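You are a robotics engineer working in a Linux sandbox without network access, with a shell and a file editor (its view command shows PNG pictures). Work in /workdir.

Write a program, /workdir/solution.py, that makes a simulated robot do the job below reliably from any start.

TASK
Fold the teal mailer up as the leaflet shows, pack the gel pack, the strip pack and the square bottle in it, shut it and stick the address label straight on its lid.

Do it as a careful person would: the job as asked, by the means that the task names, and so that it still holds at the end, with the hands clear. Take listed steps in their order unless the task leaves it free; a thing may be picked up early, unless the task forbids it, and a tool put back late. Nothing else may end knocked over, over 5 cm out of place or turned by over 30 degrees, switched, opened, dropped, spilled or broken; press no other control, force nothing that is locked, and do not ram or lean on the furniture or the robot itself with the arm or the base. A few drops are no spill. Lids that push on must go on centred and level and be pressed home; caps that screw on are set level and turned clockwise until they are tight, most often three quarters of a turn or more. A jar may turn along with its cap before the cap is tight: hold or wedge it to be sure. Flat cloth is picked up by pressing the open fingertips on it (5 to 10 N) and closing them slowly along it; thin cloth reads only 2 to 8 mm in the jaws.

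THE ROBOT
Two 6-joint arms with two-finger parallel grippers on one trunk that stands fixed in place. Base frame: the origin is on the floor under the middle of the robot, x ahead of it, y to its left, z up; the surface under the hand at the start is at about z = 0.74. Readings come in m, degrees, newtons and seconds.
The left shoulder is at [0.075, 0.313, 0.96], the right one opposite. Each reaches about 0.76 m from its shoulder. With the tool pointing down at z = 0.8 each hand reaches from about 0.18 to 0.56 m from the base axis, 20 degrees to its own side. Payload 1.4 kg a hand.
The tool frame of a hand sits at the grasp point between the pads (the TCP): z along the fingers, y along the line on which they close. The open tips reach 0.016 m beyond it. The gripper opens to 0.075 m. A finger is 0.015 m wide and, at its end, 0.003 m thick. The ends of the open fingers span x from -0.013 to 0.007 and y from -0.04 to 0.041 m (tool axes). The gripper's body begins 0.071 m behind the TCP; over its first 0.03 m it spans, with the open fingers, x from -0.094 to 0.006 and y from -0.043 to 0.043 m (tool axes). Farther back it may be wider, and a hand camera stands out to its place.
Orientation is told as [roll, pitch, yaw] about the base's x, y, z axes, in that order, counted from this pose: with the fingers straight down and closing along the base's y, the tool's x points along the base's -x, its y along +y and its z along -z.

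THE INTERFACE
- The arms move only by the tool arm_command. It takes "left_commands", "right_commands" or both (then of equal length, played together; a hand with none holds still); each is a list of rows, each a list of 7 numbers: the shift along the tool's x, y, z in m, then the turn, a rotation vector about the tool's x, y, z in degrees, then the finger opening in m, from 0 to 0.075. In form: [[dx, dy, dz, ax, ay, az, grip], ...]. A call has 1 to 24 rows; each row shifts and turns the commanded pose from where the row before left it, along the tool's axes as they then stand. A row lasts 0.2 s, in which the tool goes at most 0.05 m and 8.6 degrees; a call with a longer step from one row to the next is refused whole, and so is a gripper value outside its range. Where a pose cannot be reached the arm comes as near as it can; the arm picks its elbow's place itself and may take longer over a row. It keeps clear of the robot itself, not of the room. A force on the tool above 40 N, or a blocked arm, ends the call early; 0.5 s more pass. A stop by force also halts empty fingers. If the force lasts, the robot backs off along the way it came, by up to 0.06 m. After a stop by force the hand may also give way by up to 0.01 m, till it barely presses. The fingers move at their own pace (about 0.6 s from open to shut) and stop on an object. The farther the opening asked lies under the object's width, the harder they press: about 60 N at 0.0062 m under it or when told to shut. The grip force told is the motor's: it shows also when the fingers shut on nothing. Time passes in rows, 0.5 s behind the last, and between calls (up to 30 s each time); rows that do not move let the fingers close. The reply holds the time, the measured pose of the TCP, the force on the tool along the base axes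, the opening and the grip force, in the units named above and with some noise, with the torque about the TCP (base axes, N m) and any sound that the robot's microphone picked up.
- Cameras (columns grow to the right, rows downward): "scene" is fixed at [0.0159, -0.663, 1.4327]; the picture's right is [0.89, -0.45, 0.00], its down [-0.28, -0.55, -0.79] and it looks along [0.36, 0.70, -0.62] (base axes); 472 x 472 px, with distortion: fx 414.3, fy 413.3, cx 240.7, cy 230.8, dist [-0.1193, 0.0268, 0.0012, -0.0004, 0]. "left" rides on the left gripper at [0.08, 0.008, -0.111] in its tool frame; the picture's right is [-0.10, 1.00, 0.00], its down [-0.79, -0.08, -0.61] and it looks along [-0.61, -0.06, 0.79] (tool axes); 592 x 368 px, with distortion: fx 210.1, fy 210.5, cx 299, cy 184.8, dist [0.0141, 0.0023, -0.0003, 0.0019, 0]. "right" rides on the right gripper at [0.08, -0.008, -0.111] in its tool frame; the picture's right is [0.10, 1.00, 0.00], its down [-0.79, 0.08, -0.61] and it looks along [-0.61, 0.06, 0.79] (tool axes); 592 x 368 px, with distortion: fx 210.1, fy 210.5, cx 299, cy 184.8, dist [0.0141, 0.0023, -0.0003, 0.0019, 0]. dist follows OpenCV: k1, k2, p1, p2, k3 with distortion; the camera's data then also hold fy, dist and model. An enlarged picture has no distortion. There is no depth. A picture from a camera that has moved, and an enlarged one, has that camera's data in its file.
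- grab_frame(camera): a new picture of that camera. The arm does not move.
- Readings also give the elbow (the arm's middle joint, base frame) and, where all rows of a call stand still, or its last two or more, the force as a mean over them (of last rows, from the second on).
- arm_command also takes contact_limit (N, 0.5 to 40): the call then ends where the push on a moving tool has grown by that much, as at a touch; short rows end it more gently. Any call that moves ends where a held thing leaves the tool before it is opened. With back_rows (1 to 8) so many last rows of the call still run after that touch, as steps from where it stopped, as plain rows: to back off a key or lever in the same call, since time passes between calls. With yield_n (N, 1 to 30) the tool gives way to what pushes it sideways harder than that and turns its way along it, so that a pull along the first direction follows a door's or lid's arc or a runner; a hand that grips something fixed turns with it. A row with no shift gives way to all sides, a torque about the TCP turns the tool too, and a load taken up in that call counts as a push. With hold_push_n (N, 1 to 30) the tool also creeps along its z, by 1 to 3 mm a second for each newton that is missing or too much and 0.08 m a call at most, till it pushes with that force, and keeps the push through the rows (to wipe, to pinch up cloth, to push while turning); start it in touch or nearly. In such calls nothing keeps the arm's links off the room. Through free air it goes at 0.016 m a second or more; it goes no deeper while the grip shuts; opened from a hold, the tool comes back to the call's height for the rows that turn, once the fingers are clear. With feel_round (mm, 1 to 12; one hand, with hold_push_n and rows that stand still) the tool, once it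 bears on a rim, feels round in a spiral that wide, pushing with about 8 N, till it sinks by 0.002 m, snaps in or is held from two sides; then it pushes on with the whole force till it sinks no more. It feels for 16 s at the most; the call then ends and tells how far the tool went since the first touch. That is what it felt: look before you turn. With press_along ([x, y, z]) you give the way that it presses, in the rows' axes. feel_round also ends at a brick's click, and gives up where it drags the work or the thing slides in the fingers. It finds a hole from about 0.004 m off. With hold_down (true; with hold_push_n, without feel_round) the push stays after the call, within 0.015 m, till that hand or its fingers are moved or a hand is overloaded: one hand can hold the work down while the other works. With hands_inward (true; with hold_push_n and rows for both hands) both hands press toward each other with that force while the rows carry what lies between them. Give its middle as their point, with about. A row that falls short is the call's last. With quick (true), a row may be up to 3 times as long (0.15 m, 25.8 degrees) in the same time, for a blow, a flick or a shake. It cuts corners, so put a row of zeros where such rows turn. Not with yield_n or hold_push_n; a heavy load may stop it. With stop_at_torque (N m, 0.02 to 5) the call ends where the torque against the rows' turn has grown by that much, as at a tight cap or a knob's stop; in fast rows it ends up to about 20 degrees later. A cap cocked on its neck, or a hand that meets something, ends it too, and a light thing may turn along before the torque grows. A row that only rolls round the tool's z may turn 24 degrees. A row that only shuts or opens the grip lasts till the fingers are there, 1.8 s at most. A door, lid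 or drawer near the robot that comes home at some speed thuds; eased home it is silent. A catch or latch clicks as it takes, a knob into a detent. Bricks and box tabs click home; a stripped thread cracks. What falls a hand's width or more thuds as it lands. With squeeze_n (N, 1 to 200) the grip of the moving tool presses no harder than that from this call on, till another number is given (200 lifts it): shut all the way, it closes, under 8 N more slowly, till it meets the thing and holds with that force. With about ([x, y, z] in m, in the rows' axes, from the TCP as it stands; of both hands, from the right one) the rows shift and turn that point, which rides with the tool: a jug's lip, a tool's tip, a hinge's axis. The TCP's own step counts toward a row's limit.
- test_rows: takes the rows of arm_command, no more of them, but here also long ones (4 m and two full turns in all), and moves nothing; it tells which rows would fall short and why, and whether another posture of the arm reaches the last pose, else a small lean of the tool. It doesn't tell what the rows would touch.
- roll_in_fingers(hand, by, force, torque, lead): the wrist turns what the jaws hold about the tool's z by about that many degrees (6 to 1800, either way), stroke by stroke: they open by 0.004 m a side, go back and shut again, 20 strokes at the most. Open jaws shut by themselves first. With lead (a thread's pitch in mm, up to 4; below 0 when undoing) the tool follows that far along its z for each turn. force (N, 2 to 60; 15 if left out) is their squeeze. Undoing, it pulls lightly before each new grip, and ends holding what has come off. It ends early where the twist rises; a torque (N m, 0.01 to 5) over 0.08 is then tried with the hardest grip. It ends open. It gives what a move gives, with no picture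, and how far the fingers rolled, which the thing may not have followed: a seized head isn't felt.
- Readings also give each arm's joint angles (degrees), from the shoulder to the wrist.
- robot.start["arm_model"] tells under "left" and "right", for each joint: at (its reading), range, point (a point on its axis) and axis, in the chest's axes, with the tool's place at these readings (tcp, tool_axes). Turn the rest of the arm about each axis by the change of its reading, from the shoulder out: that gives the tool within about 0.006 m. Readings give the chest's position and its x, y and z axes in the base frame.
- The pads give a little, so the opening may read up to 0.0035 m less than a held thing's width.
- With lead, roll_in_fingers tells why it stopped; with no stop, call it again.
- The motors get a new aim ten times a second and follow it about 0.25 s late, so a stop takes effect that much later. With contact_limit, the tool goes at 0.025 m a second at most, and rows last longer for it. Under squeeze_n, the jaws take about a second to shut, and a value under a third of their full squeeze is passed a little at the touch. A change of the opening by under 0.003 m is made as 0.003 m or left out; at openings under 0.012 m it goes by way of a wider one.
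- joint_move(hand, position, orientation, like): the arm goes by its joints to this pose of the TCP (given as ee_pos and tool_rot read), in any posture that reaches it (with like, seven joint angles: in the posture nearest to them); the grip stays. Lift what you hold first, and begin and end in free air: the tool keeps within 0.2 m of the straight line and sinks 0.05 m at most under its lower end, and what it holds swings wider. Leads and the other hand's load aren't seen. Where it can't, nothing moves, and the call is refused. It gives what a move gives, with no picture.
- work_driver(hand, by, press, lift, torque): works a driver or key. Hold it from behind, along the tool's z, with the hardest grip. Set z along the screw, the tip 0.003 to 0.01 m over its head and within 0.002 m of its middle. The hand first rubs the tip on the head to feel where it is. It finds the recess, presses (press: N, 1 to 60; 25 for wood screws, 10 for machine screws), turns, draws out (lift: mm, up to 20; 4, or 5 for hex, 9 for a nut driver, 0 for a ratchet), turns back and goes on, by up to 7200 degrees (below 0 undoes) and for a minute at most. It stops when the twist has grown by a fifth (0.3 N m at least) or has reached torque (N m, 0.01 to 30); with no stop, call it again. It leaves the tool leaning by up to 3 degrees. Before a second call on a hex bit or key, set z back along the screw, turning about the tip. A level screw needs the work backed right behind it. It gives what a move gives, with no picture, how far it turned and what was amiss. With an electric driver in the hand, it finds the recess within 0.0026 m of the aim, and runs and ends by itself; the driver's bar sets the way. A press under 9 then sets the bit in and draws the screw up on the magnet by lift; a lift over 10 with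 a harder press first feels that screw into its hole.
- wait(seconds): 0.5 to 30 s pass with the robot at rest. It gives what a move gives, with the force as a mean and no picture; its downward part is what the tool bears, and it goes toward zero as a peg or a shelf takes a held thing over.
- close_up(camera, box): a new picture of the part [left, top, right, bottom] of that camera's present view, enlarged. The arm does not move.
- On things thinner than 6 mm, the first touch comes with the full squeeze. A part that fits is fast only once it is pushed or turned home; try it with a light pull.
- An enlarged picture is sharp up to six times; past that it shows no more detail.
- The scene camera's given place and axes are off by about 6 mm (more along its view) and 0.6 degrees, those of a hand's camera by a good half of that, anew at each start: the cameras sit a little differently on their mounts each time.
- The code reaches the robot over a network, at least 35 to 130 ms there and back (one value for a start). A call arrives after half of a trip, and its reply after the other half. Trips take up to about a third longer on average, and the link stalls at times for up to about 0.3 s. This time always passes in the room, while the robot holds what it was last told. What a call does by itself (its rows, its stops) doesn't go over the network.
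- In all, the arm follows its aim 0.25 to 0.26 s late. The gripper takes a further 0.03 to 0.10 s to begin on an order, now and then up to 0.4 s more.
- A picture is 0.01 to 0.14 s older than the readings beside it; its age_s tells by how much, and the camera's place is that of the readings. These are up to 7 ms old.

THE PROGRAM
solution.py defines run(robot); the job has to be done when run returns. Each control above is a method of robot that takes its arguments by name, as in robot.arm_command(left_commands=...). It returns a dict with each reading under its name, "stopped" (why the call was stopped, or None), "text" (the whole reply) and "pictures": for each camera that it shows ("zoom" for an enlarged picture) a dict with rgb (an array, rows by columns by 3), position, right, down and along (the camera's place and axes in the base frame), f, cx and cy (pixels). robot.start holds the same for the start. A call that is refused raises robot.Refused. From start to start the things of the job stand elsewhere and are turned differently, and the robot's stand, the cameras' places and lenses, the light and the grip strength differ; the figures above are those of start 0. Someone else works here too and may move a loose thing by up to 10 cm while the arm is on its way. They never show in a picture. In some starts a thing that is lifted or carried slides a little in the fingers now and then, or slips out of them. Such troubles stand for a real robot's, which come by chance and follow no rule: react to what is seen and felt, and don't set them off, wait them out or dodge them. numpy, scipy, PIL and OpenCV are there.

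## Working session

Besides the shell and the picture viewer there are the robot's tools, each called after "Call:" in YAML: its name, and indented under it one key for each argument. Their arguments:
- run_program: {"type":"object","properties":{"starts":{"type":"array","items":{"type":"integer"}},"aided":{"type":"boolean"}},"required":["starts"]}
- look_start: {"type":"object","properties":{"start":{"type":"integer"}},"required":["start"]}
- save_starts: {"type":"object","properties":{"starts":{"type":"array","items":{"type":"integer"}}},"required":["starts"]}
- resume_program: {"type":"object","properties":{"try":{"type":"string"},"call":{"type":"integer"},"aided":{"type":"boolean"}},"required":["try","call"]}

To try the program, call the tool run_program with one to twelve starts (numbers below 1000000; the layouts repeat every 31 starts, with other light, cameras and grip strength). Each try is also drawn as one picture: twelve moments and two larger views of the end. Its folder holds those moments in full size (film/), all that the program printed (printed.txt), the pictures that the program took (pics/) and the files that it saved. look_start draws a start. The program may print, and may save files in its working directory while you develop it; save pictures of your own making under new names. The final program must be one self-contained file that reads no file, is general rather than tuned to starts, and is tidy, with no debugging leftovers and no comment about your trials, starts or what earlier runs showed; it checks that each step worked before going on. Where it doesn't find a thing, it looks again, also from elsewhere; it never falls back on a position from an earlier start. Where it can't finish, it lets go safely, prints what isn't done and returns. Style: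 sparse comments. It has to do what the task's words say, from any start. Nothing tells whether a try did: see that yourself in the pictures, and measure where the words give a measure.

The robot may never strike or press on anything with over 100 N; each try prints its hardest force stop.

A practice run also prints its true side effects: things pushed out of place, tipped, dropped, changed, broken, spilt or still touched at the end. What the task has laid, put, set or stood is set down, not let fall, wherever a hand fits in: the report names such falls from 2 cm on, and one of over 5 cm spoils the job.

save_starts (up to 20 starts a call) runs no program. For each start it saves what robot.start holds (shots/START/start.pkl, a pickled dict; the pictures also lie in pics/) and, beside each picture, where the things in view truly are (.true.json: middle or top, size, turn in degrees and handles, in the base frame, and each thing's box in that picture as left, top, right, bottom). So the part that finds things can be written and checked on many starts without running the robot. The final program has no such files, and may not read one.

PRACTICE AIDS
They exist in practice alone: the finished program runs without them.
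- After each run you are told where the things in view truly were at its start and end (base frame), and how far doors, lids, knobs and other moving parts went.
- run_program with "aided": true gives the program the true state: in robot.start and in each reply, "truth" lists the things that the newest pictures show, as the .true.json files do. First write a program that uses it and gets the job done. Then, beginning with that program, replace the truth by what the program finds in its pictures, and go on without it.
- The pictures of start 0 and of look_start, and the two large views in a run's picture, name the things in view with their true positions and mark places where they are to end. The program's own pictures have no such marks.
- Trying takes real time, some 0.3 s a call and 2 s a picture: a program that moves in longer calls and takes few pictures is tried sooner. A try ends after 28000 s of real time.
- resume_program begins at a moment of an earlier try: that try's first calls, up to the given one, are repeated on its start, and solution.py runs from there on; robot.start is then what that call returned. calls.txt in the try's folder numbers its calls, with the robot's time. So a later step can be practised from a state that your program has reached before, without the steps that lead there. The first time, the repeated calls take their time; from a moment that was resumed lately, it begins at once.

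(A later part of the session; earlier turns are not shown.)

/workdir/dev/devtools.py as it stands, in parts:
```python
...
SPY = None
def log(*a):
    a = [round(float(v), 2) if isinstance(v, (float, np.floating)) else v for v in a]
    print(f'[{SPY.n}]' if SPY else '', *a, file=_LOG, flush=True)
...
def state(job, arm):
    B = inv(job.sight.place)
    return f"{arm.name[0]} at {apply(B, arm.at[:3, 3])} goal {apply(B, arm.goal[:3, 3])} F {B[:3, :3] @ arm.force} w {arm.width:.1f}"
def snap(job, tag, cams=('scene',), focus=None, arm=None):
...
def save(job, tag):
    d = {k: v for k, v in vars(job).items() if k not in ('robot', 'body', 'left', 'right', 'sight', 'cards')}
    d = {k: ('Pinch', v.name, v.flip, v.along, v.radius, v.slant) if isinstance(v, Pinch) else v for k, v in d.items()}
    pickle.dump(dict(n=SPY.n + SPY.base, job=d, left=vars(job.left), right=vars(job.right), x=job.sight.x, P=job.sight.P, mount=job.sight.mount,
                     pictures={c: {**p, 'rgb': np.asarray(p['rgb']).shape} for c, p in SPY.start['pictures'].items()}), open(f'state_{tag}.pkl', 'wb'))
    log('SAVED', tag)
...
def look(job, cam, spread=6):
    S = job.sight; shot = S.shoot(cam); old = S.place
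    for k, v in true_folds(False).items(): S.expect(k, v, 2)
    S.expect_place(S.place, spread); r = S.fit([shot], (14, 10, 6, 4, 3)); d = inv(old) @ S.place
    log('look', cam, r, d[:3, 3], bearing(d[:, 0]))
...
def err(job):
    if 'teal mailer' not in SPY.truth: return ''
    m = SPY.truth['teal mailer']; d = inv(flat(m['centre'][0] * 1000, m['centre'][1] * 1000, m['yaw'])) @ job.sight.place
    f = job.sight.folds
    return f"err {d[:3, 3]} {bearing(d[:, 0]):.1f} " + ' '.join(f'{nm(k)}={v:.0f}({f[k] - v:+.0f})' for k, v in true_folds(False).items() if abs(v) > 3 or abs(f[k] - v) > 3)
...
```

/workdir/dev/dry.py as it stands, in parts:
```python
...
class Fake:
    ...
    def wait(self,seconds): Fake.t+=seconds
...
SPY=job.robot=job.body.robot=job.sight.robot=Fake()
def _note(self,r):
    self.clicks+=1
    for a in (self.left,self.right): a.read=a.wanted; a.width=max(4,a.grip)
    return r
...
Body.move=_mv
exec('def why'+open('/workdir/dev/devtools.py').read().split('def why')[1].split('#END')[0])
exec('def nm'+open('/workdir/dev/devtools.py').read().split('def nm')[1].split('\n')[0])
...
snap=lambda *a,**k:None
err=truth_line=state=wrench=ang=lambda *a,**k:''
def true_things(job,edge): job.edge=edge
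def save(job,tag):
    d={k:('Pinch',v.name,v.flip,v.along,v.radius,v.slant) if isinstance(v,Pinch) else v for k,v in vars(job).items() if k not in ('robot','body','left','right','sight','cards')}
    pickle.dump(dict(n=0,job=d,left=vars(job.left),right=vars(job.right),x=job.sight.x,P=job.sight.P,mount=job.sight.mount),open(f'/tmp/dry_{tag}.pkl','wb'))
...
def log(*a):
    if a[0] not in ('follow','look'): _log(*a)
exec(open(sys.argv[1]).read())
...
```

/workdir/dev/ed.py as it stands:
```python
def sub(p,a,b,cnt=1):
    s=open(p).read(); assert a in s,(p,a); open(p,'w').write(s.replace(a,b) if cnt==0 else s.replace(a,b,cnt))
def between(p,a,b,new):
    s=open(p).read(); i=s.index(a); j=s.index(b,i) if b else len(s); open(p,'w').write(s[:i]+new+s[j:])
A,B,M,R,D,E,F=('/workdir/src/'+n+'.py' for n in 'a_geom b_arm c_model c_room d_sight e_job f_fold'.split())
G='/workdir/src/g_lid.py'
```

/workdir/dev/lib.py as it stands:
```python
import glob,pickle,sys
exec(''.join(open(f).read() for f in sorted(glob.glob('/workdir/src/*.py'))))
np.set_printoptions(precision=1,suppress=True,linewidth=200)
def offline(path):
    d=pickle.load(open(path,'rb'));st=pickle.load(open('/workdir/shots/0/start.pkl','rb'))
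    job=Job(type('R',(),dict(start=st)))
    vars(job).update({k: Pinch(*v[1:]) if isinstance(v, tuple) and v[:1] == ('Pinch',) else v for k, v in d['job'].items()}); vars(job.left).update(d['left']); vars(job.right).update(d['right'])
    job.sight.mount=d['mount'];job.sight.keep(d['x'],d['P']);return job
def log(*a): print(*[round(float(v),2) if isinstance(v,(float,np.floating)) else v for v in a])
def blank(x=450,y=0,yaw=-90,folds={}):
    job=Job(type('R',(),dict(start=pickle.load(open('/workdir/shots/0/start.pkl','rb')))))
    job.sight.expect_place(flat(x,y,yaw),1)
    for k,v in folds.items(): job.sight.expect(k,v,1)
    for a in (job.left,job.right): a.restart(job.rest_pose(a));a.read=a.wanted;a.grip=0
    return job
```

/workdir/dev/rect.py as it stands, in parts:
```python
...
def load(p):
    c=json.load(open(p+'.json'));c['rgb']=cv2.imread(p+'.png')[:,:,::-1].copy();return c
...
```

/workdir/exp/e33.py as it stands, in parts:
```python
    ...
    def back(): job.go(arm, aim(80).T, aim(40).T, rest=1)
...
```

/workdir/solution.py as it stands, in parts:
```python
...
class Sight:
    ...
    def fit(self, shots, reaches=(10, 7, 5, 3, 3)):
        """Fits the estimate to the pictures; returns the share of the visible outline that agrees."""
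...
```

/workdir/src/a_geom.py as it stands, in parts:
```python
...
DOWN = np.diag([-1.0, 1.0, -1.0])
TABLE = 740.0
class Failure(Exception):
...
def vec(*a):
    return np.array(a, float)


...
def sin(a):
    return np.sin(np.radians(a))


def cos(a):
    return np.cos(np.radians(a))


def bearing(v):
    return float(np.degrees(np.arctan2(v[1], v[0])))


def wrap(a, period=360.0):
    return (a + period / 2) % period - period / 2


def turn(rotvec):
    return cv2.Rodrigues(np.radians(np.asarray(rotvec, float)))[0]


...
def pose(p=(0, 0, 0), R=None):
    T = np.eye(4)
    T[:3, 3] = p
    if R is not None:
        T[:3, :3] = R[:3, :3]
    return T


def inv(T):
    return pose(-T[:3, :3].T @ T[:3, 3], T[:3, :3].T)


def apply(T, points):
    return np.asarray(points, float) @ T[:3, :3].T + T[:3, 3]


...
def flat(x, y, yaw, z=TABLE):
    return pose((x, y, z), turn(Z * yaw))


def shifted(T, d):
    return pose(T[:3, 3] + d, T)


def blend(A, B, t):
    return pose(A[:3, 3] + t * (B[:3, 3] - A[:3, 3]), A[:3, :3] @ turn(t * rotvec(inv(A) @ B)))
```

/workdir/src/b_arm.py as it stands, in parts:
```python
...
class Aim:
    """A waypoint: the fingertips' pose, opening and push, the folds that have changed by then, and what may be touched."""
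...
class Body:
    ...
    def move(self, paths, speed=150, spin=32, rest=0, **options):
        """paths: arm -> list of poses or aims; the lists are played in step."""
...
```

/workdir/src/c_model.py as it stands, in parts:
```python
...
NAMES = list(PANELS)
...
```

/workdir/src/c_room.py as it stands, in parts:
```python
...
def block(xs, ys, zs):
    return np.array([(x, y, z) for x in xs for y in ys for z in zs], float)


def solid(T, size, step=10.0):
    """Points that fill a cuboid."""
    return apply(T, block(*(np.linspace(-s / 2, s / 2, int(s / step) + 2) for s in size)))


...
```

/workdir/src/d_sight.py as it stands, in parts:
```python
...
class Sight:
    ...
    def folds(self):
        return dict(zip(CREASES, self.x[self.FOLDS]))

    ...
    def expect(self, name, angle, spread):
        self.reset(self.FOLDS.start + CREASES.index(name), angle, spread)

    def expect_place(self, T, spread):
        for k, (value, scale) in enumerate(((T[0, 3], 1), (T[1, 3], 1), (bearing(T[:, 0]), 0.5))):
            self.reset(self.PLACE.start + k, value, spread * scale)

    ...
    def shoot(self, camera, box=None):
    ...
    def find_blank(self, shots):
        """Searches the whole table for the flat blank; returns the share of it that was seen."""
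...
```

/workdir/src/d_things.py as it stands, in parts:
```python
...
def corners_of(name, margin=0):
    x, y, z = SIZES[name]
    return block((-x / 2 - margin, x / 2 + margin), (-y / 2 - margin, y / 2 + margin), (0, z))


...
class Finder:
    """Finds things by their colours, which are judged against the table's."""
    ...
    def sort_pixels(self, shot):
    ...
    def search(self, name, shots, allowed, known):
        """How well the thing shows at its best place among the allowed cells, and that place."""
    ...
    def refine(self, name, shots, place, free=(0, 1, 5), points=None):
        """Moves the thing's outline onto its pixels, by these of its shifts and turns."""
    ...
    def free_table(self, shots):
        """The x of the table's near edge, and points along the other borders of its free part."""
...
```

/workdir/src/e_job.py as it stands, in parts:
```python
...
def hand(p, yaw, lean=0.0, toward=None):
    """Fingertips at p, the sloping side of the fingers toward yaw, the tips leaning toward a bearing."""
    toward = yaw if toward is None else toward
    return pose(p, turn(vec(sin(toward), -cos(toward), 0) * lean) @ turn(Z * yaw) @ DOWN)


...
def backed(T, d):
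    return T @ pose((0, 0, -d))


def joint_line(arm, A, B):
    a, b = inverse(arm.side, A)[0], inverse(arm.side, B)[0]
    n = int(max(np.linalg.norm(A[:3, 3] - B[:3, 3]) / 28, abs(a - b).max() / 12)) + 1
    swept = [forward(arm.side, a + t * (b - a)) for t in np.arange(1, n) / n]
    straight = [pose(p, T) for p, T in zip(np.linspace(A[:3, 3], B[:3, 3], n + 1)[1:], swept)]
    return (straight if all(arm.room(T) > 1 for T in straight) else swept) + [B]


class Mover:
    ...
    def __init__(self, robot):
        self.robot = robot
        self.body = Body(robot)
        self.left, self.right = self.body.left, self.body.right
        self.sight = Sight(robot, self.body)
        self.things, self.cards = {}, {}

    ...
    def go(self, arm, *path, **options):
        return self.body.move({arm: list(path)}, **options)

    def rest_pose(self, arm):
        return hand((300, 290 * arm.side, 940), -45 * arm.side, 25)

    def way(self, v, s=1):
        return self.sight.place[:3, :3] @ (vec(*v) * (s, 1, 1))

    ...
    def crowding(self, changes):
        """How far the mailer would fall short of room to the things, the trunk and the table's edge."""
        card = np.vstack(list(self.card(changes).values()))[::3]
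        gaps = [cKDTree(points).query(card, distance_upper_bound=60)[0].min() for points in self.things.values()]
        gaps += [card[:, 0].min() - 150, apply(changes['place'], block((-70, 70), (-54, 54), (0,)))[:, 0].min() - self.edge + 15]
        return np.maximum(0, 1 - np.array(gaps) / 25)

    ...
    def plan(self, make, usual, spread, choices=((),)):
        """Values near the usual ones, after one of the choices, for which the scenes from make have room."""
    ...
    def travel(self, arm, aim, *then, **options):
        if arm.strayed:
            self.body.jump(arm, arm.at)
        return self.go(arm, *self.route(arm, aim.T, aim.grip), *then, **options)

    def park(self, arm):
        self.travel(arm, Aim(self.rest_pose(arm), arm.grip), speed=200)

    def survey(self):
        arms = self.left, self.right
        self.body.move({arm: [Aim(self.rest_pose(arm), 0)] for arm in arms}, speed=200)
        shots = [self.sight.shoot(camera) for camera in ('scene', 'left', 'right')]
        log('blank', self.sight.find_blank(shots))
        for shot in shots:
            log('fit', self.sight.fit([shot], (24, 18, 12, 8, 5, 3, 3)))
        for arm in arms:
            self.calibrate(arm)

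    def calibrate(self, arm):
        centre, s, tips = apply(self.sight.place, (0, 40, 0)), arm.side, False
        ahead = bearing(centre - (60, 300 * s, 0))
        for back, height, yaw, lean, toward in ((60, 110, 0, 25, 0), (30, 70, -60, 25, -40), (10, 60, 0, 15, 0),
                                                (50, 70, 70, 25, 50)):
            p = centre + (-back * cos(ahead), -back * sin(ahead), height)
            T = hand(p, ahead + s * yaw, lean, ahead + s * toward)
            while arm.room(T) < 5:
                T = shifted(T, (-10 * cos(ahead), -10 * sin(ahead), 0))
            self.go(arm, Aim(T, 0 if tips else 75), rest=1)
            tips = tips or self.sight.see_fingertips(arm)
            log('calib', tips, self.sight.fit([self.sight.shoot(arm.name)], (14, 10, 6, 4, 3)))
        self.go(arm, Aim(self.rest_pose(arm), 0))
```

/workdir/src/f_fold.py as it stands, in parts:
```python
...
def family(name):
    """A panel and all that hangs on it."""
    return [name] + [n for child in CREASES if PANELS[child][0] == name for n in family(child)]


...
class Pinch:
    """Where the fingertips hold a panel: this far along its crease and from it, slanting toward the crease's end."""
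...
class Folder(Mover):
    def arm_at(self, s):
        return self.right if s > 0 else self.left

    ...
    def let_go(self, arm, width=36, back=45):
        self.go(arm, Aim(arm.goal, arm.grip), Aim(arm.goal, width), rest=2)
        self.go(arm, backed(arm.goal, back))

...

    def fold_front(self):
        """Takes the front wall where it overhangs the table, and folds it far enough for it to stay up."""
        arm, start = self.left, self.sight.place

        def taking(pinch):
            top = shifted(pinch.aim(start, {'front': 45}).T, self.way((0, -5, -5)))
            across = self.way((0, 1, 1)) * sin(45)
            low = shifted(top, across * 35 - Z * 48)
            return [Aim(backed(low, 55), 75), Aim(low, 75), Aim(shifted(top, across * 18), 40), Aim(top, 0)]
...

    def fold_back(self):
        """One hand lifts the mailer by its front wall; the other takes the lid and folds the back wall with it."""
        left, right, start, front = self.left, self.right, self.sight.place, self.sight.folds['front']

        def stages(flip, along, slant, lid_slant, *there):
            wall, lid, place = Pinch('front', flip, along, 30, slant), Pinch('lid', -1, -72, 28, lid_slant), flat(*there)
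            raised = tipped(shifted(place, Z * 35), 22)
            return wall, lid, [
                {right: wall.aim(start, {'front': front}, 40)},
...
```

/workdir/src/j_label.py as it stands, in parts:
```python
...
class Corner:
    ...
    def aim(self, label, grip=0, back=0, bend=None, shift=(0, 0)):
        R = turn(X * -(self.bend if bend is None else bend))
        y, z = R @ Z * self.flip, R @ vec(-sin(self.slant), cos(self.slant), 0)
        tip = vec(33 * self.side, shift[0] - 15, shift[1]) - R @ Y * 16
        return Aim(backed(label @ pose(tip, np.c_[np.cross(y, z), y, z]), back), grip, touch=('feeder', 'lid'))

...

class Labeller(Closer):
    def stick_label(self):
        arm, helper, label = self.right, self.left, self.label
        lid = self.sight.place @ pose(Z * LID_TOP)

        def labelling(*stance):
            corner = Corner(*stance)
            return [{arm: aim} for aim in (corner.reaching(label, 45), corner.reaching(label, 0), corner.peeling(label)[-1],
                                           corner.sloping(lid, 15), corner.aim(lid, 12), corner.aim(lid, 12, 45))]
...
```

```bash
cd /workdir && cat > /tmp/p.py <<'E'
exec(open('/workdir/dev/ed.py').read())
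sub(E,"        self.things, self.cards = {}, {}","        self.finder = Finder(self.sight)\n        self.places, self.things, self.cards = {}, {}, {}")
between(E,"    def survey(self):","    def calibrate(",'''    def overview(self, arms):
        """Pictures of the table from above, ending in the rest pose."""
        shots = []
        for x, z, lean in ((300, 1010, 0), (470, 1000, 18), (None, None, None)):
            self.body.move({arm: [Aim(hand((x, 300 * arm.side, z), 0, lean) if x else self.rest_pose(arm), 0)]
                            for arm in arms}, speed=200, rest=1)
            shots += [self.sight.shoot(arm.name) for arm in arms]
        return shots

    def note_thing(self, name, place):
        self.places[name] = place
        if name == LABEL:
            self.things[name] = solid(place @ pose((0, 25, -FEEDER_TOP / 2)), (120, 143, FEEDER_TOP), 15)
        else:
            self.things[name] = solid(place @ pose(Z * SIZES[name][2] / 2), SIZES[name])

    def find(self, name, shots, near=None, reach=140):
        """Looks for a thing in the pictures, on its side of the table or near a place."""
        x, y, _ = np.moveaxis(GRID, 2, 0)
        allowed = (x > self.edge) & (x < 820) & (abs(y) < 600) & ((y < -100) if name == LABEL else (y > -50))
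        if near is not None:
            allowed = np.hypot(x - near[0, 3], y - near[1, 3]) < reach
        score, place = self.finder.search(name, shots, allowed, self.places)
        if score > 0.45:
            self.note_thing(name, self.finder.refine(name, shots, place))
        log('find', name, score, off(name, self.places.get(name)))
        return score > 0.45

    def survey(self):
        arms = self.left, self.right
        shots = self.overview(arms) + [self.sight.shoot('scene')]
        log('blank', self.sight.find_blank(shots[-3:]))
        for shot in shots[::-1][:3]:
            log('fit', self.sight.fit([shot], (24, 18, 12, 8, 5, 3, 3)))
        for arm in arms:
            self.calibrate(arm)
        for shot in shots:
            self.finder.sort_pixels(shot)
        keep_shots(self, 'survey', shots)
        self.edge, self.things['border'] = self.finder.free_table(shots)
        far = self.things['border'][(self.things['border'][:, 0] > self.edge + 300) & (abs(self.things['border'][:, 1]) < 450)]
        self.things['leaflet'] = np.vstack([far + (0.3 * z, 0, z) for z in range(15, 200, 25)])
        log('edge', self.edge, far[:, 0].min(), err(self))
        for name in SIZES:
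            if not self.find(name, [shot for shot in shots if shot.camera == ('right' if name == LABEL else 'left')]):
                raise Failure(f'the {name} is not to be seen')

''')
sub(E,"        self.go(arm, Aim(self.rest_pose(arm), 0))\n","        self.go(arm, Aim(self.rest_pose(arm), 0))\n")
sub(E,"gaps = [cKDTree(points).query(card, distance_upper_bound=60)[0].min() for points in self.things.values()]","gaps = [cKDTree(points).query(card, distance_upper_bound=60)[0].min() for points in self.things.values()]")
between(F,"    def fold_front(self):","    def fold_back(self):",'''    def pry_pose(self, flip, x, pitch, roll, shift=0, rise=0):
        """Open fingers, one tip at the front wall's edge and one on the floor; a roll below 0 lifts the second."""
        R = turn(X * -roll) @ turn(Y * pitch) @ turn(Z * 90 * (1 - flip)) @ DOWN
        across = turn(X * -roll) @ Y * 37.5
        edge = vec(x, shift - 111.3, rise)
        return self.sight.place @ pose(edge + (across if roll < -2.3 else vec(0, 75, 3) - across), R)

    def pry_front(self):
        """Catches the front wall's edge with one fingertip and levers it up about the other, which holds the floor down."""
        def prying(side, flip, x, pitch, roll):
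            return [{self.arm_at(side): Aim(self.pry_pose(flip, x, pitch, *where), 75, -Z * press, touch=family('front'))}
                    for where, press in (((-8, -10, 35), 0), ((0,), 20), ((roll,), 20))]

        side, flip, x, pitch, most = self.plan(prying, (0, 0, 28), (70, 22, 8), [(s, f) for s in (1, -1) for f in (1, -1)])
        arm = self.arm_at(side)

        def at(*where):
            return self.pry_pose(flip, x, pitch, *where)

        def pressing(roll, grip, drive):
            T = at(roll, shift)
            return Aim(T, grip, self.way((0, drive, -20)), twist=np.cross(T[:3, 1] * flip * 39, -Z * 17))

        self.travel(arm, Aim(at(-8, -10, 35), 75), rest=1)
        self.look(arm, moved=6)
        self.go(arm, at(-8, -10, 10), Aim(at(-8, -10), 75, -Z * 2), Aim(at(-8, 7), 75, self.way((0, 1, -2))), speed=30, rest=1)
        shift = (arm.at - at(-8))[:3, 3] @ self.way(Y)
        self.go(arm, pressing(-2.3, 75, 2), speed=30, rest=1)
        self.go(arm, pressing(-2.3, 0, 7), rest=4, squeeze_n=13)
        reached = 0
        for roll in (12, 20, most):
            if self.go(arm, pressing(roll, 0, 7), spin=20)['stopped'] or arm.width < 58:
                break
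            reached = roll
            log('pry', roll, arm.width)
        self.go(arm, Aim(pressing(reached, 0, 0).T, 75, -Z * 14), rest=3, squeeze_n=200)
        self.go(arm, at(reached), at(0, -5, 45))
        front = self.sight.folds['front']
        self.sight.expect('front', max(front, 0.6 * (front + 1.35 * reached - 12)), 5)
        self.sight.expect_place(self.sight.place @ pose(Y * shift), 1)
        self.look(arm, moved=8)

    def front_aims(self, flip, along, slant):
        """Steep open fingers come down before the raised front wall, move on till its edge touches them, and shut."""
        place, front = self.sight.place, self.sight.folds['front']
        steep = max(front, min(front + 35, 65))
        depth = min(27, (57.3 * sin(front) - 5 * cos(steep) - 6 * abs(sin(slant))) / sin(steep))
        pinch = Pinch('front', flip, along, 57.3 - depth, slant)
        shut = shifted(pinch.aim(place, {'front': steep}).T,
                       57.3 * self.way((0, cos(steep) - cos(front), sin(front) - sin(steep))))
        wide = shifted(shut, 17 * self.way((0, sin(steep), cos(steep))))
        before = shifted(wide, self.way(-Y) * 12)
        return pinch, steep, [Aim(T, grip, touch=family('front')) for T, grip in (
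            (backed(before, 45), 38), (before, 38), (shifted(wide, self.way(Y) * 3), 38), (shut, 0))]

    def take_front(self, arm, *stance):
        pinch, steep, aims = self.front_aims(*stance)
        self.travel(arm, aims[0])
        self.go(arm, *aims[1:], speed=50, rest=3)
        self.go(arm, pinch.aim(self.sight.place, {'front': steep}, press=6), speed=50, rest=2)
        log('front taken', steep, pinch.radius, arm.width)
        if not 1 < arm.width < 4.5:
            self.let_go(arm)
            return None
        return pinch, steep

    def carrying(self, arm, pinch, there, folds, press=2):
        return [{arm: pinch.aim(blend(self.sight.place, there, t), folds, press=press)} for t in (0, 0.33, 0.67, 1)]

    def carry(self, arm, pinch, there, folds, press=2):
        self.go(arm, *[pinch.aim(blend(self.sight.place, there, t), folds, press=press) for t in np.linspace(0, 1, 9)], rest=1)
        self.sight.expect_place(there, 6)

    def cranking(self, flip, along, slant, *there):
        pinch = Pinch('front', flip, along, 36, slant)
        return [{self.left: pinch.aim(flat(*there), {'front': front}, press=press)}
                for front, press in ((60, 0), (100, 8), (152, 16))]

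    def bring_front(self, goal):
        """Takes the front wall with either hand, bends it up and slides the mailer toward this place."""
        def bringing(side, flip, along, slant, *there):
            arm = self.arm_at(side)
            pinch, _, aims = self.front_aims(flip, along, slant)
            return [{arm: aims[0]}, {arm: aims[2]}] + self.carrying(arm, pinch, flat(*there), {'front': 85})

        side, flip, along, slant, *there = self.plan(bringing, (0, 0, *goal), (60, 25, 60, 120, 70),
                                                     [(s, f) for s in (1, -1) for f in (1, -1)])
        arm = self.arm_at(side)
        taken = self.take_front(arm, flip, along, slant)
        if taken:
            pinch, steep = taken
            self.go(arm, *[pinch.aim(self.sight.place, {'front': a}, press=8) for a in np.linspace(steep, 90, 4)], speed=80)
            self.carry(arm, pinch, flat(*there), {'front': 85}, 5)
            self.go(arm, *[pinch.aim(flat(*there), {'front': a}, press=4) for a in (75, 62)])
            self.let_go(arm)
            self.sight.expect('front', 50, 8)
        self.park(arm)
        self.look(self.left, self.right, moved=14)

    def crank_front(self):
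        """Folds the front wall so far over that it springs back to upright."""
        arm = self.left

        def cranking(flip, along, slant, *there):
            pinch, _, aims = self.front_aims(flip, along, slant)
            return [{arm: aims[0]}, {arm: aims[2]}] + self.cranking(flip, along, slant, *there)

        start = self.sight.place
        flip, along, slant, *there = self.plan(cranking, (-30, -8, *start[:2, 3], bearing(start[:, 0])), (25, 15, 50, 60, 25),
                                               ((1,), (-1,)))
        taken, there = self.take_front(arm, flip, along, slant), flat(*there)
        if taken:
            pinch, _ = taken
            self.carry(arm, pinch, there, {'front': 70})
            self.go(arm, *[pinch.aim(there, {'front': a}, press=8 + max(0, a - 110) / 5) for a in np.linspace(80, 156, 9)], rest=1)
            snap(self, 'over', arm=arm)
            self.robot.wait(seconds=30)
            self.go(arm, *[pinch.aim(there, {'front': a}, press=(a - 80) / 6) for a in range(145, 84, -10)])
            self.let_go(arm)
            self.sight.expect('front', 85, 8)
        self.park(arm)
        self.look(self.left, self.right, moved=8)

    def fold_front(self):
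        goal = self.plan(self.cranking, (-30, -8, max(self.edge + 80, 400), -40, -45), (25, 15, 80, 100, 35), ((1,), (-1,)))[3:]
        for _ in range(10):
            place, front = self.sight.place, self.sight.folds['front']
            if front > 75:
                return
            if front < 16:
                self.pry_front()
            elif front < 38 or np.linalg.norm(place[:2, 3] - goal[:2]) > 50 or abs(wrap(bearing(place[:, 0]) - goal[2])) > 20:
                self.bring_front(goal)
            else:
                self.crank_front()
        raise Failure('the front wall does not stay up')

''')
sub(F,"""        self.go(arm, *[pinch.aim(blend(self.sight.place, there, t), folds, press=press) for t in np.linspace(0, 1, 9)], rest=1)""","""        self.go(arm, *[pinch.aim(blend(self.sight.place, there, t), folds, press=press) for t in np.linspace(0, 1, 9)], rest=1)""")
J='/workdir/src/j_label.py'
sub(J,"class Labeller(Closer)","class Labeller(Packer)")
sub(J,"touch=('feeder', 'lid')","touch=(LABEL, 'lid')")
p='/workdir/dev/devtools.py'
sub(p,"#END","""def off(name, place):
    t = SPY.truth.get(name)
    if place is None or not t: return ''
    return f"at {place[:3, 3] - Z * TABLE} off {place[:2, 3] - np.array(t['centre'][:2]) * 1000} {wrap(bearing(place[:, 0]) - t['yaw'], 360 if name == LABEL else 180):.1f}"
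def keep_shots(job, tag, shots):
    out = [dict(camera=s.camera, picture={**s.picture, 'rgb': cv2.imencode('.png', np.asarray(s.picture['rgb']))[1]}, hands=s.hands, T=s.T) for s in shots]
    pickle.dump(dict(shots=out, truth=dict(SPY.truth), x=job.sight.x, P=job.sight.P, mount=job.sight.mount), open(f'shots_{SPY.n:03d}_{tag}.pkl', 'wb'))
#END""")
sub(p,"'sight', 'cards')}","'sight', 'cards', 'finder')}")
sub('/workdir/dev/dry.py',"'sight','cards')}","'sight','cards','finder')}")
sub('/workdir/dev/dry.py',"err=truth_line=","keep_shots=off=err=truth_line=")
E
python3 /tmp/p.py
cat > src/h_pack.py <<'E'


# ---------------------------------------------------------------- the things to pack

# Where each lies in the mailer, and how the hand leans as it sets it down.
SLOTS = {BOTTLE: (flat(44, 3, 90, 3), 30), GEL: (flat(-24, 1, 0, 3), 0), STRIPS: (flat(-24, 1, 0, 20), 0)}
CLEAR_FROM = 335


def grasp(name, place, flip, lean):
    """The fingertips across a thing that lies at this place."""
    height = SIZES[name][2]
    tip = max(6, height / 2 - 4)
    return place @ hand((cos(flip) * (0.65 * height - tip) * np.tan(np.radians(lean)), 0, tip), flip, lean)


class Packer(Closer):
    def pick_aims(self, name, place, *stance):
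        T, wide = grasp(name, place, *stance), min(75, SIZES[name][1] + 30)
        return [Aim(backed(T, 75), wide), Aim(T, wide, touch=(name,)), Aim(shifted(T, Z * 40), SIZES[name][1], touch=(name,))]

    def holds(self, name):
        return -5 < self.left.width - SIZES[name][1] < 3

    def spot(self, name):
        """Looks again from where the left hand is; tells whether the thing still lies where it was."""
        arm, old = self.left, self.places[name]
        shot = self.sight.shoot(arm.name)
        self.finder.sort_pixels(shot)
        keep_shots(self, 'spot', [shot])
        if not self.find(name, [shot], old):
            self.park(arm)
            shots = self.overview([arm])
            for shot in shots:
                self.finder.sort_pixels(shot)
            if not self.find(name, shots):
                raise Failure(f'the {name} is not to be seen')
            return False
        change = inv(old) @ self.places[name]
        if abs(bearing(change[:, 0])) > 90:
            self.note_thing(name, self.places[name] @ flat(0, 0, 180, 0))
        return np.linalg.norm(change[:2, 3]) < 20 and abs(wrap(bearing(change[:, 0]), 180)) < 15

    def pick(self, name, *stance):
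        arm = self.left
        self.travel(arm, self.pick_aims(name, self.places[name], *stance)[0], rest=1)
        if not self.spot(name):
            return False
        above, there, lifted = self.pick_aims(name, self.places[name], *stance)
        self.go(arm, Aim(backed(there.T, 40), there.grip), there, speed=90, rest=1)
        self.go(arm, Aim(there.T, 0), rest=6, squeeze_n=10)
        log('picked', name, arm.width, state(self, arm))
        if self.holds(name):
            self.go(arm, Aim(lifted.T, 0), speed=80)
        if not self.holds(name):
            self.go(arm, Aim(arm.goal, there.grip), above, squeeze_n=200)
            return False
        del self.things[name]
        return True

    def put_down(self, name, place, T, play):
        """Lowers the held thing till it rests, lets go and draws back."""
        arm = self.left
        self.go(arm, shifted(T, Z * 10), speed=70, rest=1)
        kept = self.holds(name)
        self.go(arm, Aim(T, 0, -Z * 1.5), speed=25, rest=1)
        self.go(arm, Aim(T, SIZES[name][1] + play), rest=3, squeeze_n=200)
        self.go(arm, backed(T, 30), backed(T, 85), speed=90)
        self.note_thing(name, place)
        return kept

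    def in_the_way(self, name):
        place = self.places[name]
        return self.things[name][:, 1].min() < CLEAR_FROM or np.hypot(place[0, 3] - 60, place[1, 3] - 300) > 510

    def free_spots(self, name):
        """Places beside the work, the nearest first."""
        others = cKDTree(np.vstack([points for other, points in self.things.items() if other != name])[:, :2])
        spots, start = [], self.places[name]
        for x, y, yaw in block(np.arange(max(self.edge + 45, 290), 540, 15), np.arange(380, 520, 15), range(0, 360, 30)):
            spot = flat(x, y, yaw)
            corners = apply(spot, corners_of(name))
            if corners[:, 1].min() > CLEAR_FROM + 15 and corners[:, 0].min() > self.edge + 15 and np.hypot(x - 60, y - 300) < 490:
                gap = others.query(solid(spot, SIZES[name], 25)[:, :2])[0].min()
                spots.append((np.linalg.norm((spot - start)[:2, 3]) / 5 + abs(wrap(yaw - bearing(start[:, 0]))) / 4
                              + 10 * max(0, 45 - gap) - y / 4, x, y, yaw))
        return [flat(*spot[1:]) for spot in sorted(spots)]

    def set_aside(self, name):
        arm = self.left
        for _ in range(5):
            if not self.in_the_way(name):
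                return
            spots = self.free_spots(name)

            def moving(k, flip, lean):
                return [{arm: aim} for place in (self.places[name], spots[k]) for aim in self.pick_aims(name, place, flip, lean)]

            k, *stance = self.plan(moving, (10,), (40,), [(k, flip) for k in (0, 3, 10, 30) for flip in (0, 180)])
            if self.pick(name, *stance):
                _, there, lifted = self.pick_aims(name, spots[k], *stance)
                self.go(arm, *joint_line(arm, arm.goal, lifted.T), speed=120)
                if not self.put_down(name, spots[k], there.T, 25):
                    self.spot(name)
        raise Failure(f'the {name} cannot be moved aside')

    def pack(self, name):
        arm, (slot, lean) = self.left, SLOTS[name]

        def ends(flip, turned, lean):
            place = self.sight.place @ slot @ flat(0, 0, flip + turned, 0)
            return place, grasp(name, place, flip, lean)

        def packing(flip, turned, lean):
            T, width = ends(flip, turned, lean)[1], SIZES[name][1]
            return [{arm: aim} for aim in self.pick_aims(name, self.places[name], flip, lean)
                    + [Aim(shifted(T, Z * 75), width), Aim(T, width, touch=[*SLOTS, *NAMES])]]

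        for _ in range(4):
            flip, turned, lean = self.plan(packing, (lean,), (6,), [(flip, 0) for flip in (0, 180)])
            if self.pick(name, flip, lean):
                self.look(self.right, moved=6)
                place, T = ends(flip, turned, lean)
                over = shifted(T, Z * 75)
                side = shifted(over, self.way(-X) * 130 + self.way(-Y) * 20)
                self.go(arm, *joint_line(arm, arm.goal, shifted(arm.goal, Z * 35)), speed=120)
                self.go(arm, *joint_line(arm, arm.goal, side), over, speed=120, rest=1)
                snap(self, 'over', ('left', 'right'), arm=arm)
                self.go(arm, backed(T, 30), speed=70)
                kept = self.put_down(name, place, T, 8)
                snap(self, 'packed', ('left',), arm=arm)
                log('packed', name, off(name, place))
                if kept:
                    return
                self.spot(name)
        raise Failure(f'the {name} cannot be packed')
E
cat >> dev/lib.py <<'E'
def layout(k):
    """A dry job on a layout, from the truth."""
    T=pickle.load(open('/workdir/dev/layouts.pkl','rb'))[k]; m=T['teal mailer']
    job=blank(m['centre'][0]*1000,m['centre'][1]*1000,m['yaw'])
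    job.edge=200 if k in (4,7,8,17,18,20,21) else 250 if k in (0,5,22,23,24,27) else 350 if k in (6,12,14,15,28,29,30) else 300
    for n in SIZES: job.note_thing(n,flat(T[n]['centre'][0]*1000,T[n]['centre'][1]*1000,T[n]['yaw'],TABLE+75*(n==LABEL)))
    job.things['border']=np.vstack([block((job.edge+460,),range(-250,250,12),(TABLE,)),block(range(job.edge+30,700,12),(590,),(TABLE,))])
    return job
E
sed -i 's/^job=offline(sys.argv\[2\]) if sys.argv\[2\].endswith(.pkl.) else blank(\*eval(sys.argv\[2\]))/job=offline(sys.argv[2]) if sys.argv[2].endswith("pkl") else layout(int(sys.argv[2])) if sys.argv[2].isdigit() else blank(*eval(sys.argv[2]))/' dev/dry.py
python3 - <<'E'
exec(open('/workdir/dev/ed.py').read())
p='/workdir/dev/dry.py'
sub(p,"a.width=max(4,a.grip)","a.width=a.grip if a.grip>8 else WIDTH[0]")
sub(p,"def _note(self,r):","""WIDTH=[4]
Packer.spot=lambda s,n:True
Packer.holds=lambda s,n:True
_pry=Folder.pry_front
def _p(s):
    WIDTH[0]=70; _pry(s); WIDTH[0]=4
Folder.pry_front=_p
def _note(self,r):""")
sub(p,"if a[0] not in ('follow','look')","if a[0] not in ('follow','look','pry','picked','packed','steer','pinch','clicks','front taken','')")
E
cat > exp/e49.py <<'E'
def experiment(job):
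    job.survey()
    save(job, 'cal')
    for name in sorted(SLOTS, key=lambda n: -job.places[n][1, 3]): job.set_aside(name)
    job.park(job.left)
    save(job, 'clear')
    job.fold_front()
    save(job, 'front')
    job.fold_back()
    save(job, 'back')
E
python3 dev/dry.py exp/e49.py 0 2>&1 | cut -c1-200
```

```text
plan moving [  0. 180.  10.] [ 21.  49. 161.  50.  33.  50.] 0.0 
plan moving [  0. 180.  10.] [26. 54. 71. 50. 30. 50.] 0.0 
plan moving [  0. 180.  10.] [ 28.  49. 242.  50.  50.  50.] 0.0 
plan cranking [  1. -30.  -8. 400. -40. -45.] [21. 13. 32. 50. 50. 26.] 0.0 
plan prying [ 1. -1.  0.  0. 28.] [14. 34. 44. 50. 50. 50.] 0.0 
plan prying [ 1. -1.  0.  0. 28.] [13. 34. 51. 50. 50. 50.] 0.0 
plan bringing [  1.  -1. -18. -12. 400. -40. -45.] [16. 25. 19. 50. 50. 23.] 0.0 
plan cranking [  1. -39. -15. 403. -40. -46.] [25. 12. 20. 50. 50. 20.] 0.0 
plan lifting [ -1.  47.   9. -70. 430. -59. -54.] [ 5. 10. 20.  3. 19. 50.] 1.13 1l.casing:wL=3 2l.casing:wL=3
plan holding [ 0. 57. -5. 16. 21. 87.] [ 27.   8. 133.   3.   3.  50.] 1.55 0l.casing:wL=3 1l.casing:wL=3
robot time 237 cpu 12.1
```

```bash
cd /workdir && cat > dev/dryall.sh <<'E'
#!/bin/bash
# usage: dryall.sh exp threshold [layouts]
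cd /workdir; e=$1; th=$2; shift; shift
export OMP_NUM_THREADS=1 OPENBLAS_NUM_THREADS=1
echo ${@:-$(seq 0 30)} | tr ' ' '\n' | xargs -P2 -I{} sh -c "python3 dev/dry.py $e {} > /tmp/dry_{}.txt 2>&1"
for k in ${@:-$(seq 0 30)}; do python3 - $k $th <<'P'
import sys,re
k,th=sys.argv[1],float(sys.argv[2]); L=open(f'/tmp/dry_{k}.txt').read().split('\n'); out=[]
for l in L:
    m=re.match(r'plan (\w+) \[(.*?)\] \[.*?\] ([\d.]+) ?(.*)',l)
    if m and float(m[3])>th: out.append(f"{m[1]}[{' '.join(m[2].replace('.','').split())}] {m[3]} {m[4]}")
    elif l.startswith('route') and float(l.split()[2])>3*th: out.append(re.sub(' +',' ',l))
    elif re.match(r'\w*(Failure|Error)',l): out.append('!! '+l)
print(k,'|'.join(out)[:600], '' if any('!!' in o for o in out) else L[-2][11:])
P
done
E
chmod +x dev/dryall.sh; time dev/dryall.sh exp/e49.py 2
```

```text
0  237 cpu 13.3
1 !! Failure: the left arm cannot reach far enough 
2 !! Failure: the left arm cannot reach far enough 
3  231 cpu 14.3
4 !! Failure: the left arm cannot reach far enough 
5 moving[0 0 34] 137.89 0l.reach[-30.  80.  14.  87.  34.  92.]=-40 1l.reach[-26.  86.  14.  78.  34.  86.]=-29 2l.reach[-26.  82.  14.  82.  34.  86.]=-34|!! Failure: the hands have no room 
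6 !! Failure: the left arm cannot reach far enough 
7  233 cpu 19.4
8 bringing[-1 -1 -60 -7 367 -78 -108] 8.92 0l.reach[-46. -16. 176. -10.  10. 118.]=-1 0l.trunk=-32 1l.trunk=4|!! Failure: the hands have no room 
9  247 cpu 13.7
10  229 cpu 12.6
11 !! Failure: the left arm cannot reach far enough 
12 moving[0 180 32] 2323.36 0l.reach[-15.  81.  14.  86.  32.  91.]=-166 1l.reach[-12.  87.  14.  78.  32.  88.]=-157 2l.reach[-12.  83.  14.  82.  32.  88.]=-160|!! Failure: the hands have no room 
13 !! Failure: the left arm cannot reach far enough 
14 !! Failure: the left arm cannot reach far enough 
15 moving[0 180 50] 35.63 0l.reach[ 14.  84.  14.  71. -49. -75.]=-12 1l.reach[  8.  89.  14.  59. -47. -66.]=-14 1l.table=3 2l.reach[  8.  85.  14.  63. -47. -66.]=-16 4l.table=3|!! Failure: the hands have no room 
16 moving[0 180 50] 34.12 0l.reach[ 11.  83.  15.  63. -47. -65.]=-5 1l.reach[  6.  90.  14.  52. -45. -58.]=-16 1l.table=3 2l.reach[  6.  85.  14.  57. -45. -58.]=-18 3l.trunk=7 4l.table=3|!! Failure: the hands have no room 
17  254 cpu 27.5
18 moving[0 0 5] 42.65 0l.reach[-10.  77.  14.  89.  -5. -89.]=-22 1l.reach[-11.  85.  14.  81.  -5. -88.]=-11 2l.reach[-11.  81.  14.  85.  -5. -88.]=-16|!! Failure: the hands have no room 
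19  236 cpu 10.9
20 route left 122.49 [-51. 71. 127. 50. 27. 50.]|!! Failure: the left arm cannot reach far enough 
21  245 cpu 26.3
22 !! Failure: the left arm cannot reach far enough 
23 moving[10 180 -8] 247.91 0l.reach[ -4.  79.  14.  88.   8. -88.]=-54 1l.reach[ -3.  86.  14.  80.   8. -89.]=-44 2l.reach[ -3.  82.  14.  84.   8. -89.]=-48|!! Failure: the hands have no room 
24 !! Failure: the left arm cannot reach far enough 
25  240 cpu 10.8
26  239 cpu 10.3
27 !! Failure: the left arm cannot reach far enough 
28 !! Failure: the left arm cannot reach far enough 
29 !! Failure: the left arm cannot reach far enough 
30 moving[0 180 50] 704.04 0l.reach[ 10.  84.  14.  69. -49. -74.]=-83 1l.reach[  5.  89.  14.  59. -48. -66.]=-86 1l.table=3 2l.reach[  5.  85.  14.  63. -48. -66.]=-88 4l.table=3|!! Failure: the hands have no room 
real	2m56.943s
user	5m37.174s
sys	0m3.517s
```

```bash
cd /workdir && for k in 1 2 4 6 11 13 14 20 22 24 27 28 29; do echo -n "$k: "; grep -E 'File "<string>"' /tmp/dry_$k.txt | sed 's/.*line //' | tr '\n' ';' | cut -c1-170; grep plan /tmp/dry_$k.txt | tail -1 | cut -c1-100; done; cat src/*.py > /tmp/all.py
```

```text
1: 7, in experiment;1350, in fold_front;1311, in bring_front;950, in go;254, in move;204, in commands;
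plan bringing [ -1.   1.  -0.  -0. 403. -35. -44.] [ 6. 33. 87. 50. 47. 50.] 0.0 
2: 7, in experiment;1350, in fold_front;1311, in bring_front;950, in go;254, in move;204, in commands;
plan bringing [ -1.   1.  -0.  -0. 400. -39. -45.] [ 6. 33. 93. 50. 50. 50.] 0.18 
4: 7, in experiment;1352, in fold_front;1332, in crank_front;950, in go;254, in move;204, in commands;
plan cranking [  1. -29.  -4. 375. -33. -49.] [ 6. 13. 15. 50. 50. 17.] 0.1 
6: 7, in experiment;1352, in fold_front;1332, in crank_front;950, in go;254, in move;204, in commands;
plan cranking [  1. -32.  -9. 447. -26. -41.] [ 6. 13. 74. 50. 50. 16.] 0.05 
11: 7, in experiment;1350, in fold_front;1311, in bring_front;950, in go;254, in move;204, in commands;
plan bringing [ -1.   1.  -0.  -0. 400. -40. -45.] [ 6. 33. 38. 50. 50. 50.] 0.0 
13: 7, in experiment;1350, in fold_front;1311, in bring_front;950, in go;254, in move;204, in commands;
plan bringing [ -1.   1.  -0.  -0. 400. -39. -45.] [ 6. 32. 64. 50. 50. 50.] 0.0 
14: 7, in experiment;1352, in fold_front;1332, in crank_front;950, in go;254, in move;204, in commands;
plan cranking [  1. -32.  -9. 447. -26. -41.] [ 6. 13. 74. 50. 50. 16.] 0.05 
20: 9, in experiment;1389, in fold_back;1053, in travel;950, in go;254, in move;204, in commands;
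plan holding [180.  64.  -3.  -1.  22. 108.] [ 14.   6. 133.   4.   4.  50.] 1.63 0r.casing:front=7 
22: 7, in experiment;1350, in fold_front;1311, in bring_front;950, in go;254, in move;204, in commands;
plan bringing [ -1.   1.  -0.  -0. 400. -40. -45.] [ 6. 33. 54. 50. 50. 39.] 0.0 
24: 7, in experiment;1350, in fold_front;1311, in bring_front;950, in go;254, in move;204, in commands;
plan bringing [ -1.   1.  -1.  -1. 383.  -7. -33.] [22. 31. 57. 50. 50. 50.] 0.15 
27: 7, in experiment;1350, in fold_front;1311, in bring_front;950, in go;254, in move;204, in commands;
plan bringing [ -1.   1.   3.  -1. 355. -58. -50.] [17. 28. 84. 50. 50. 33.] 1.65 
28: 7, in experiment;1352, in fold_front;1332, in crank_front;950, in go;254, in move;204, in commands;
plan cranking [  1. -32.  -9. 447. -26. -41.] [ 6. 13. 74. 50. 50. 16.] 0.05 
29: 7, in experiment;1352, in fold_front;1332, in crank_front;950, in go;254, in move;204, in commands;
plan cranking [  1. -30.  -8. 449. -19. -39.] [11. 13. 79. 50. 50. 24.] 0.0 
```

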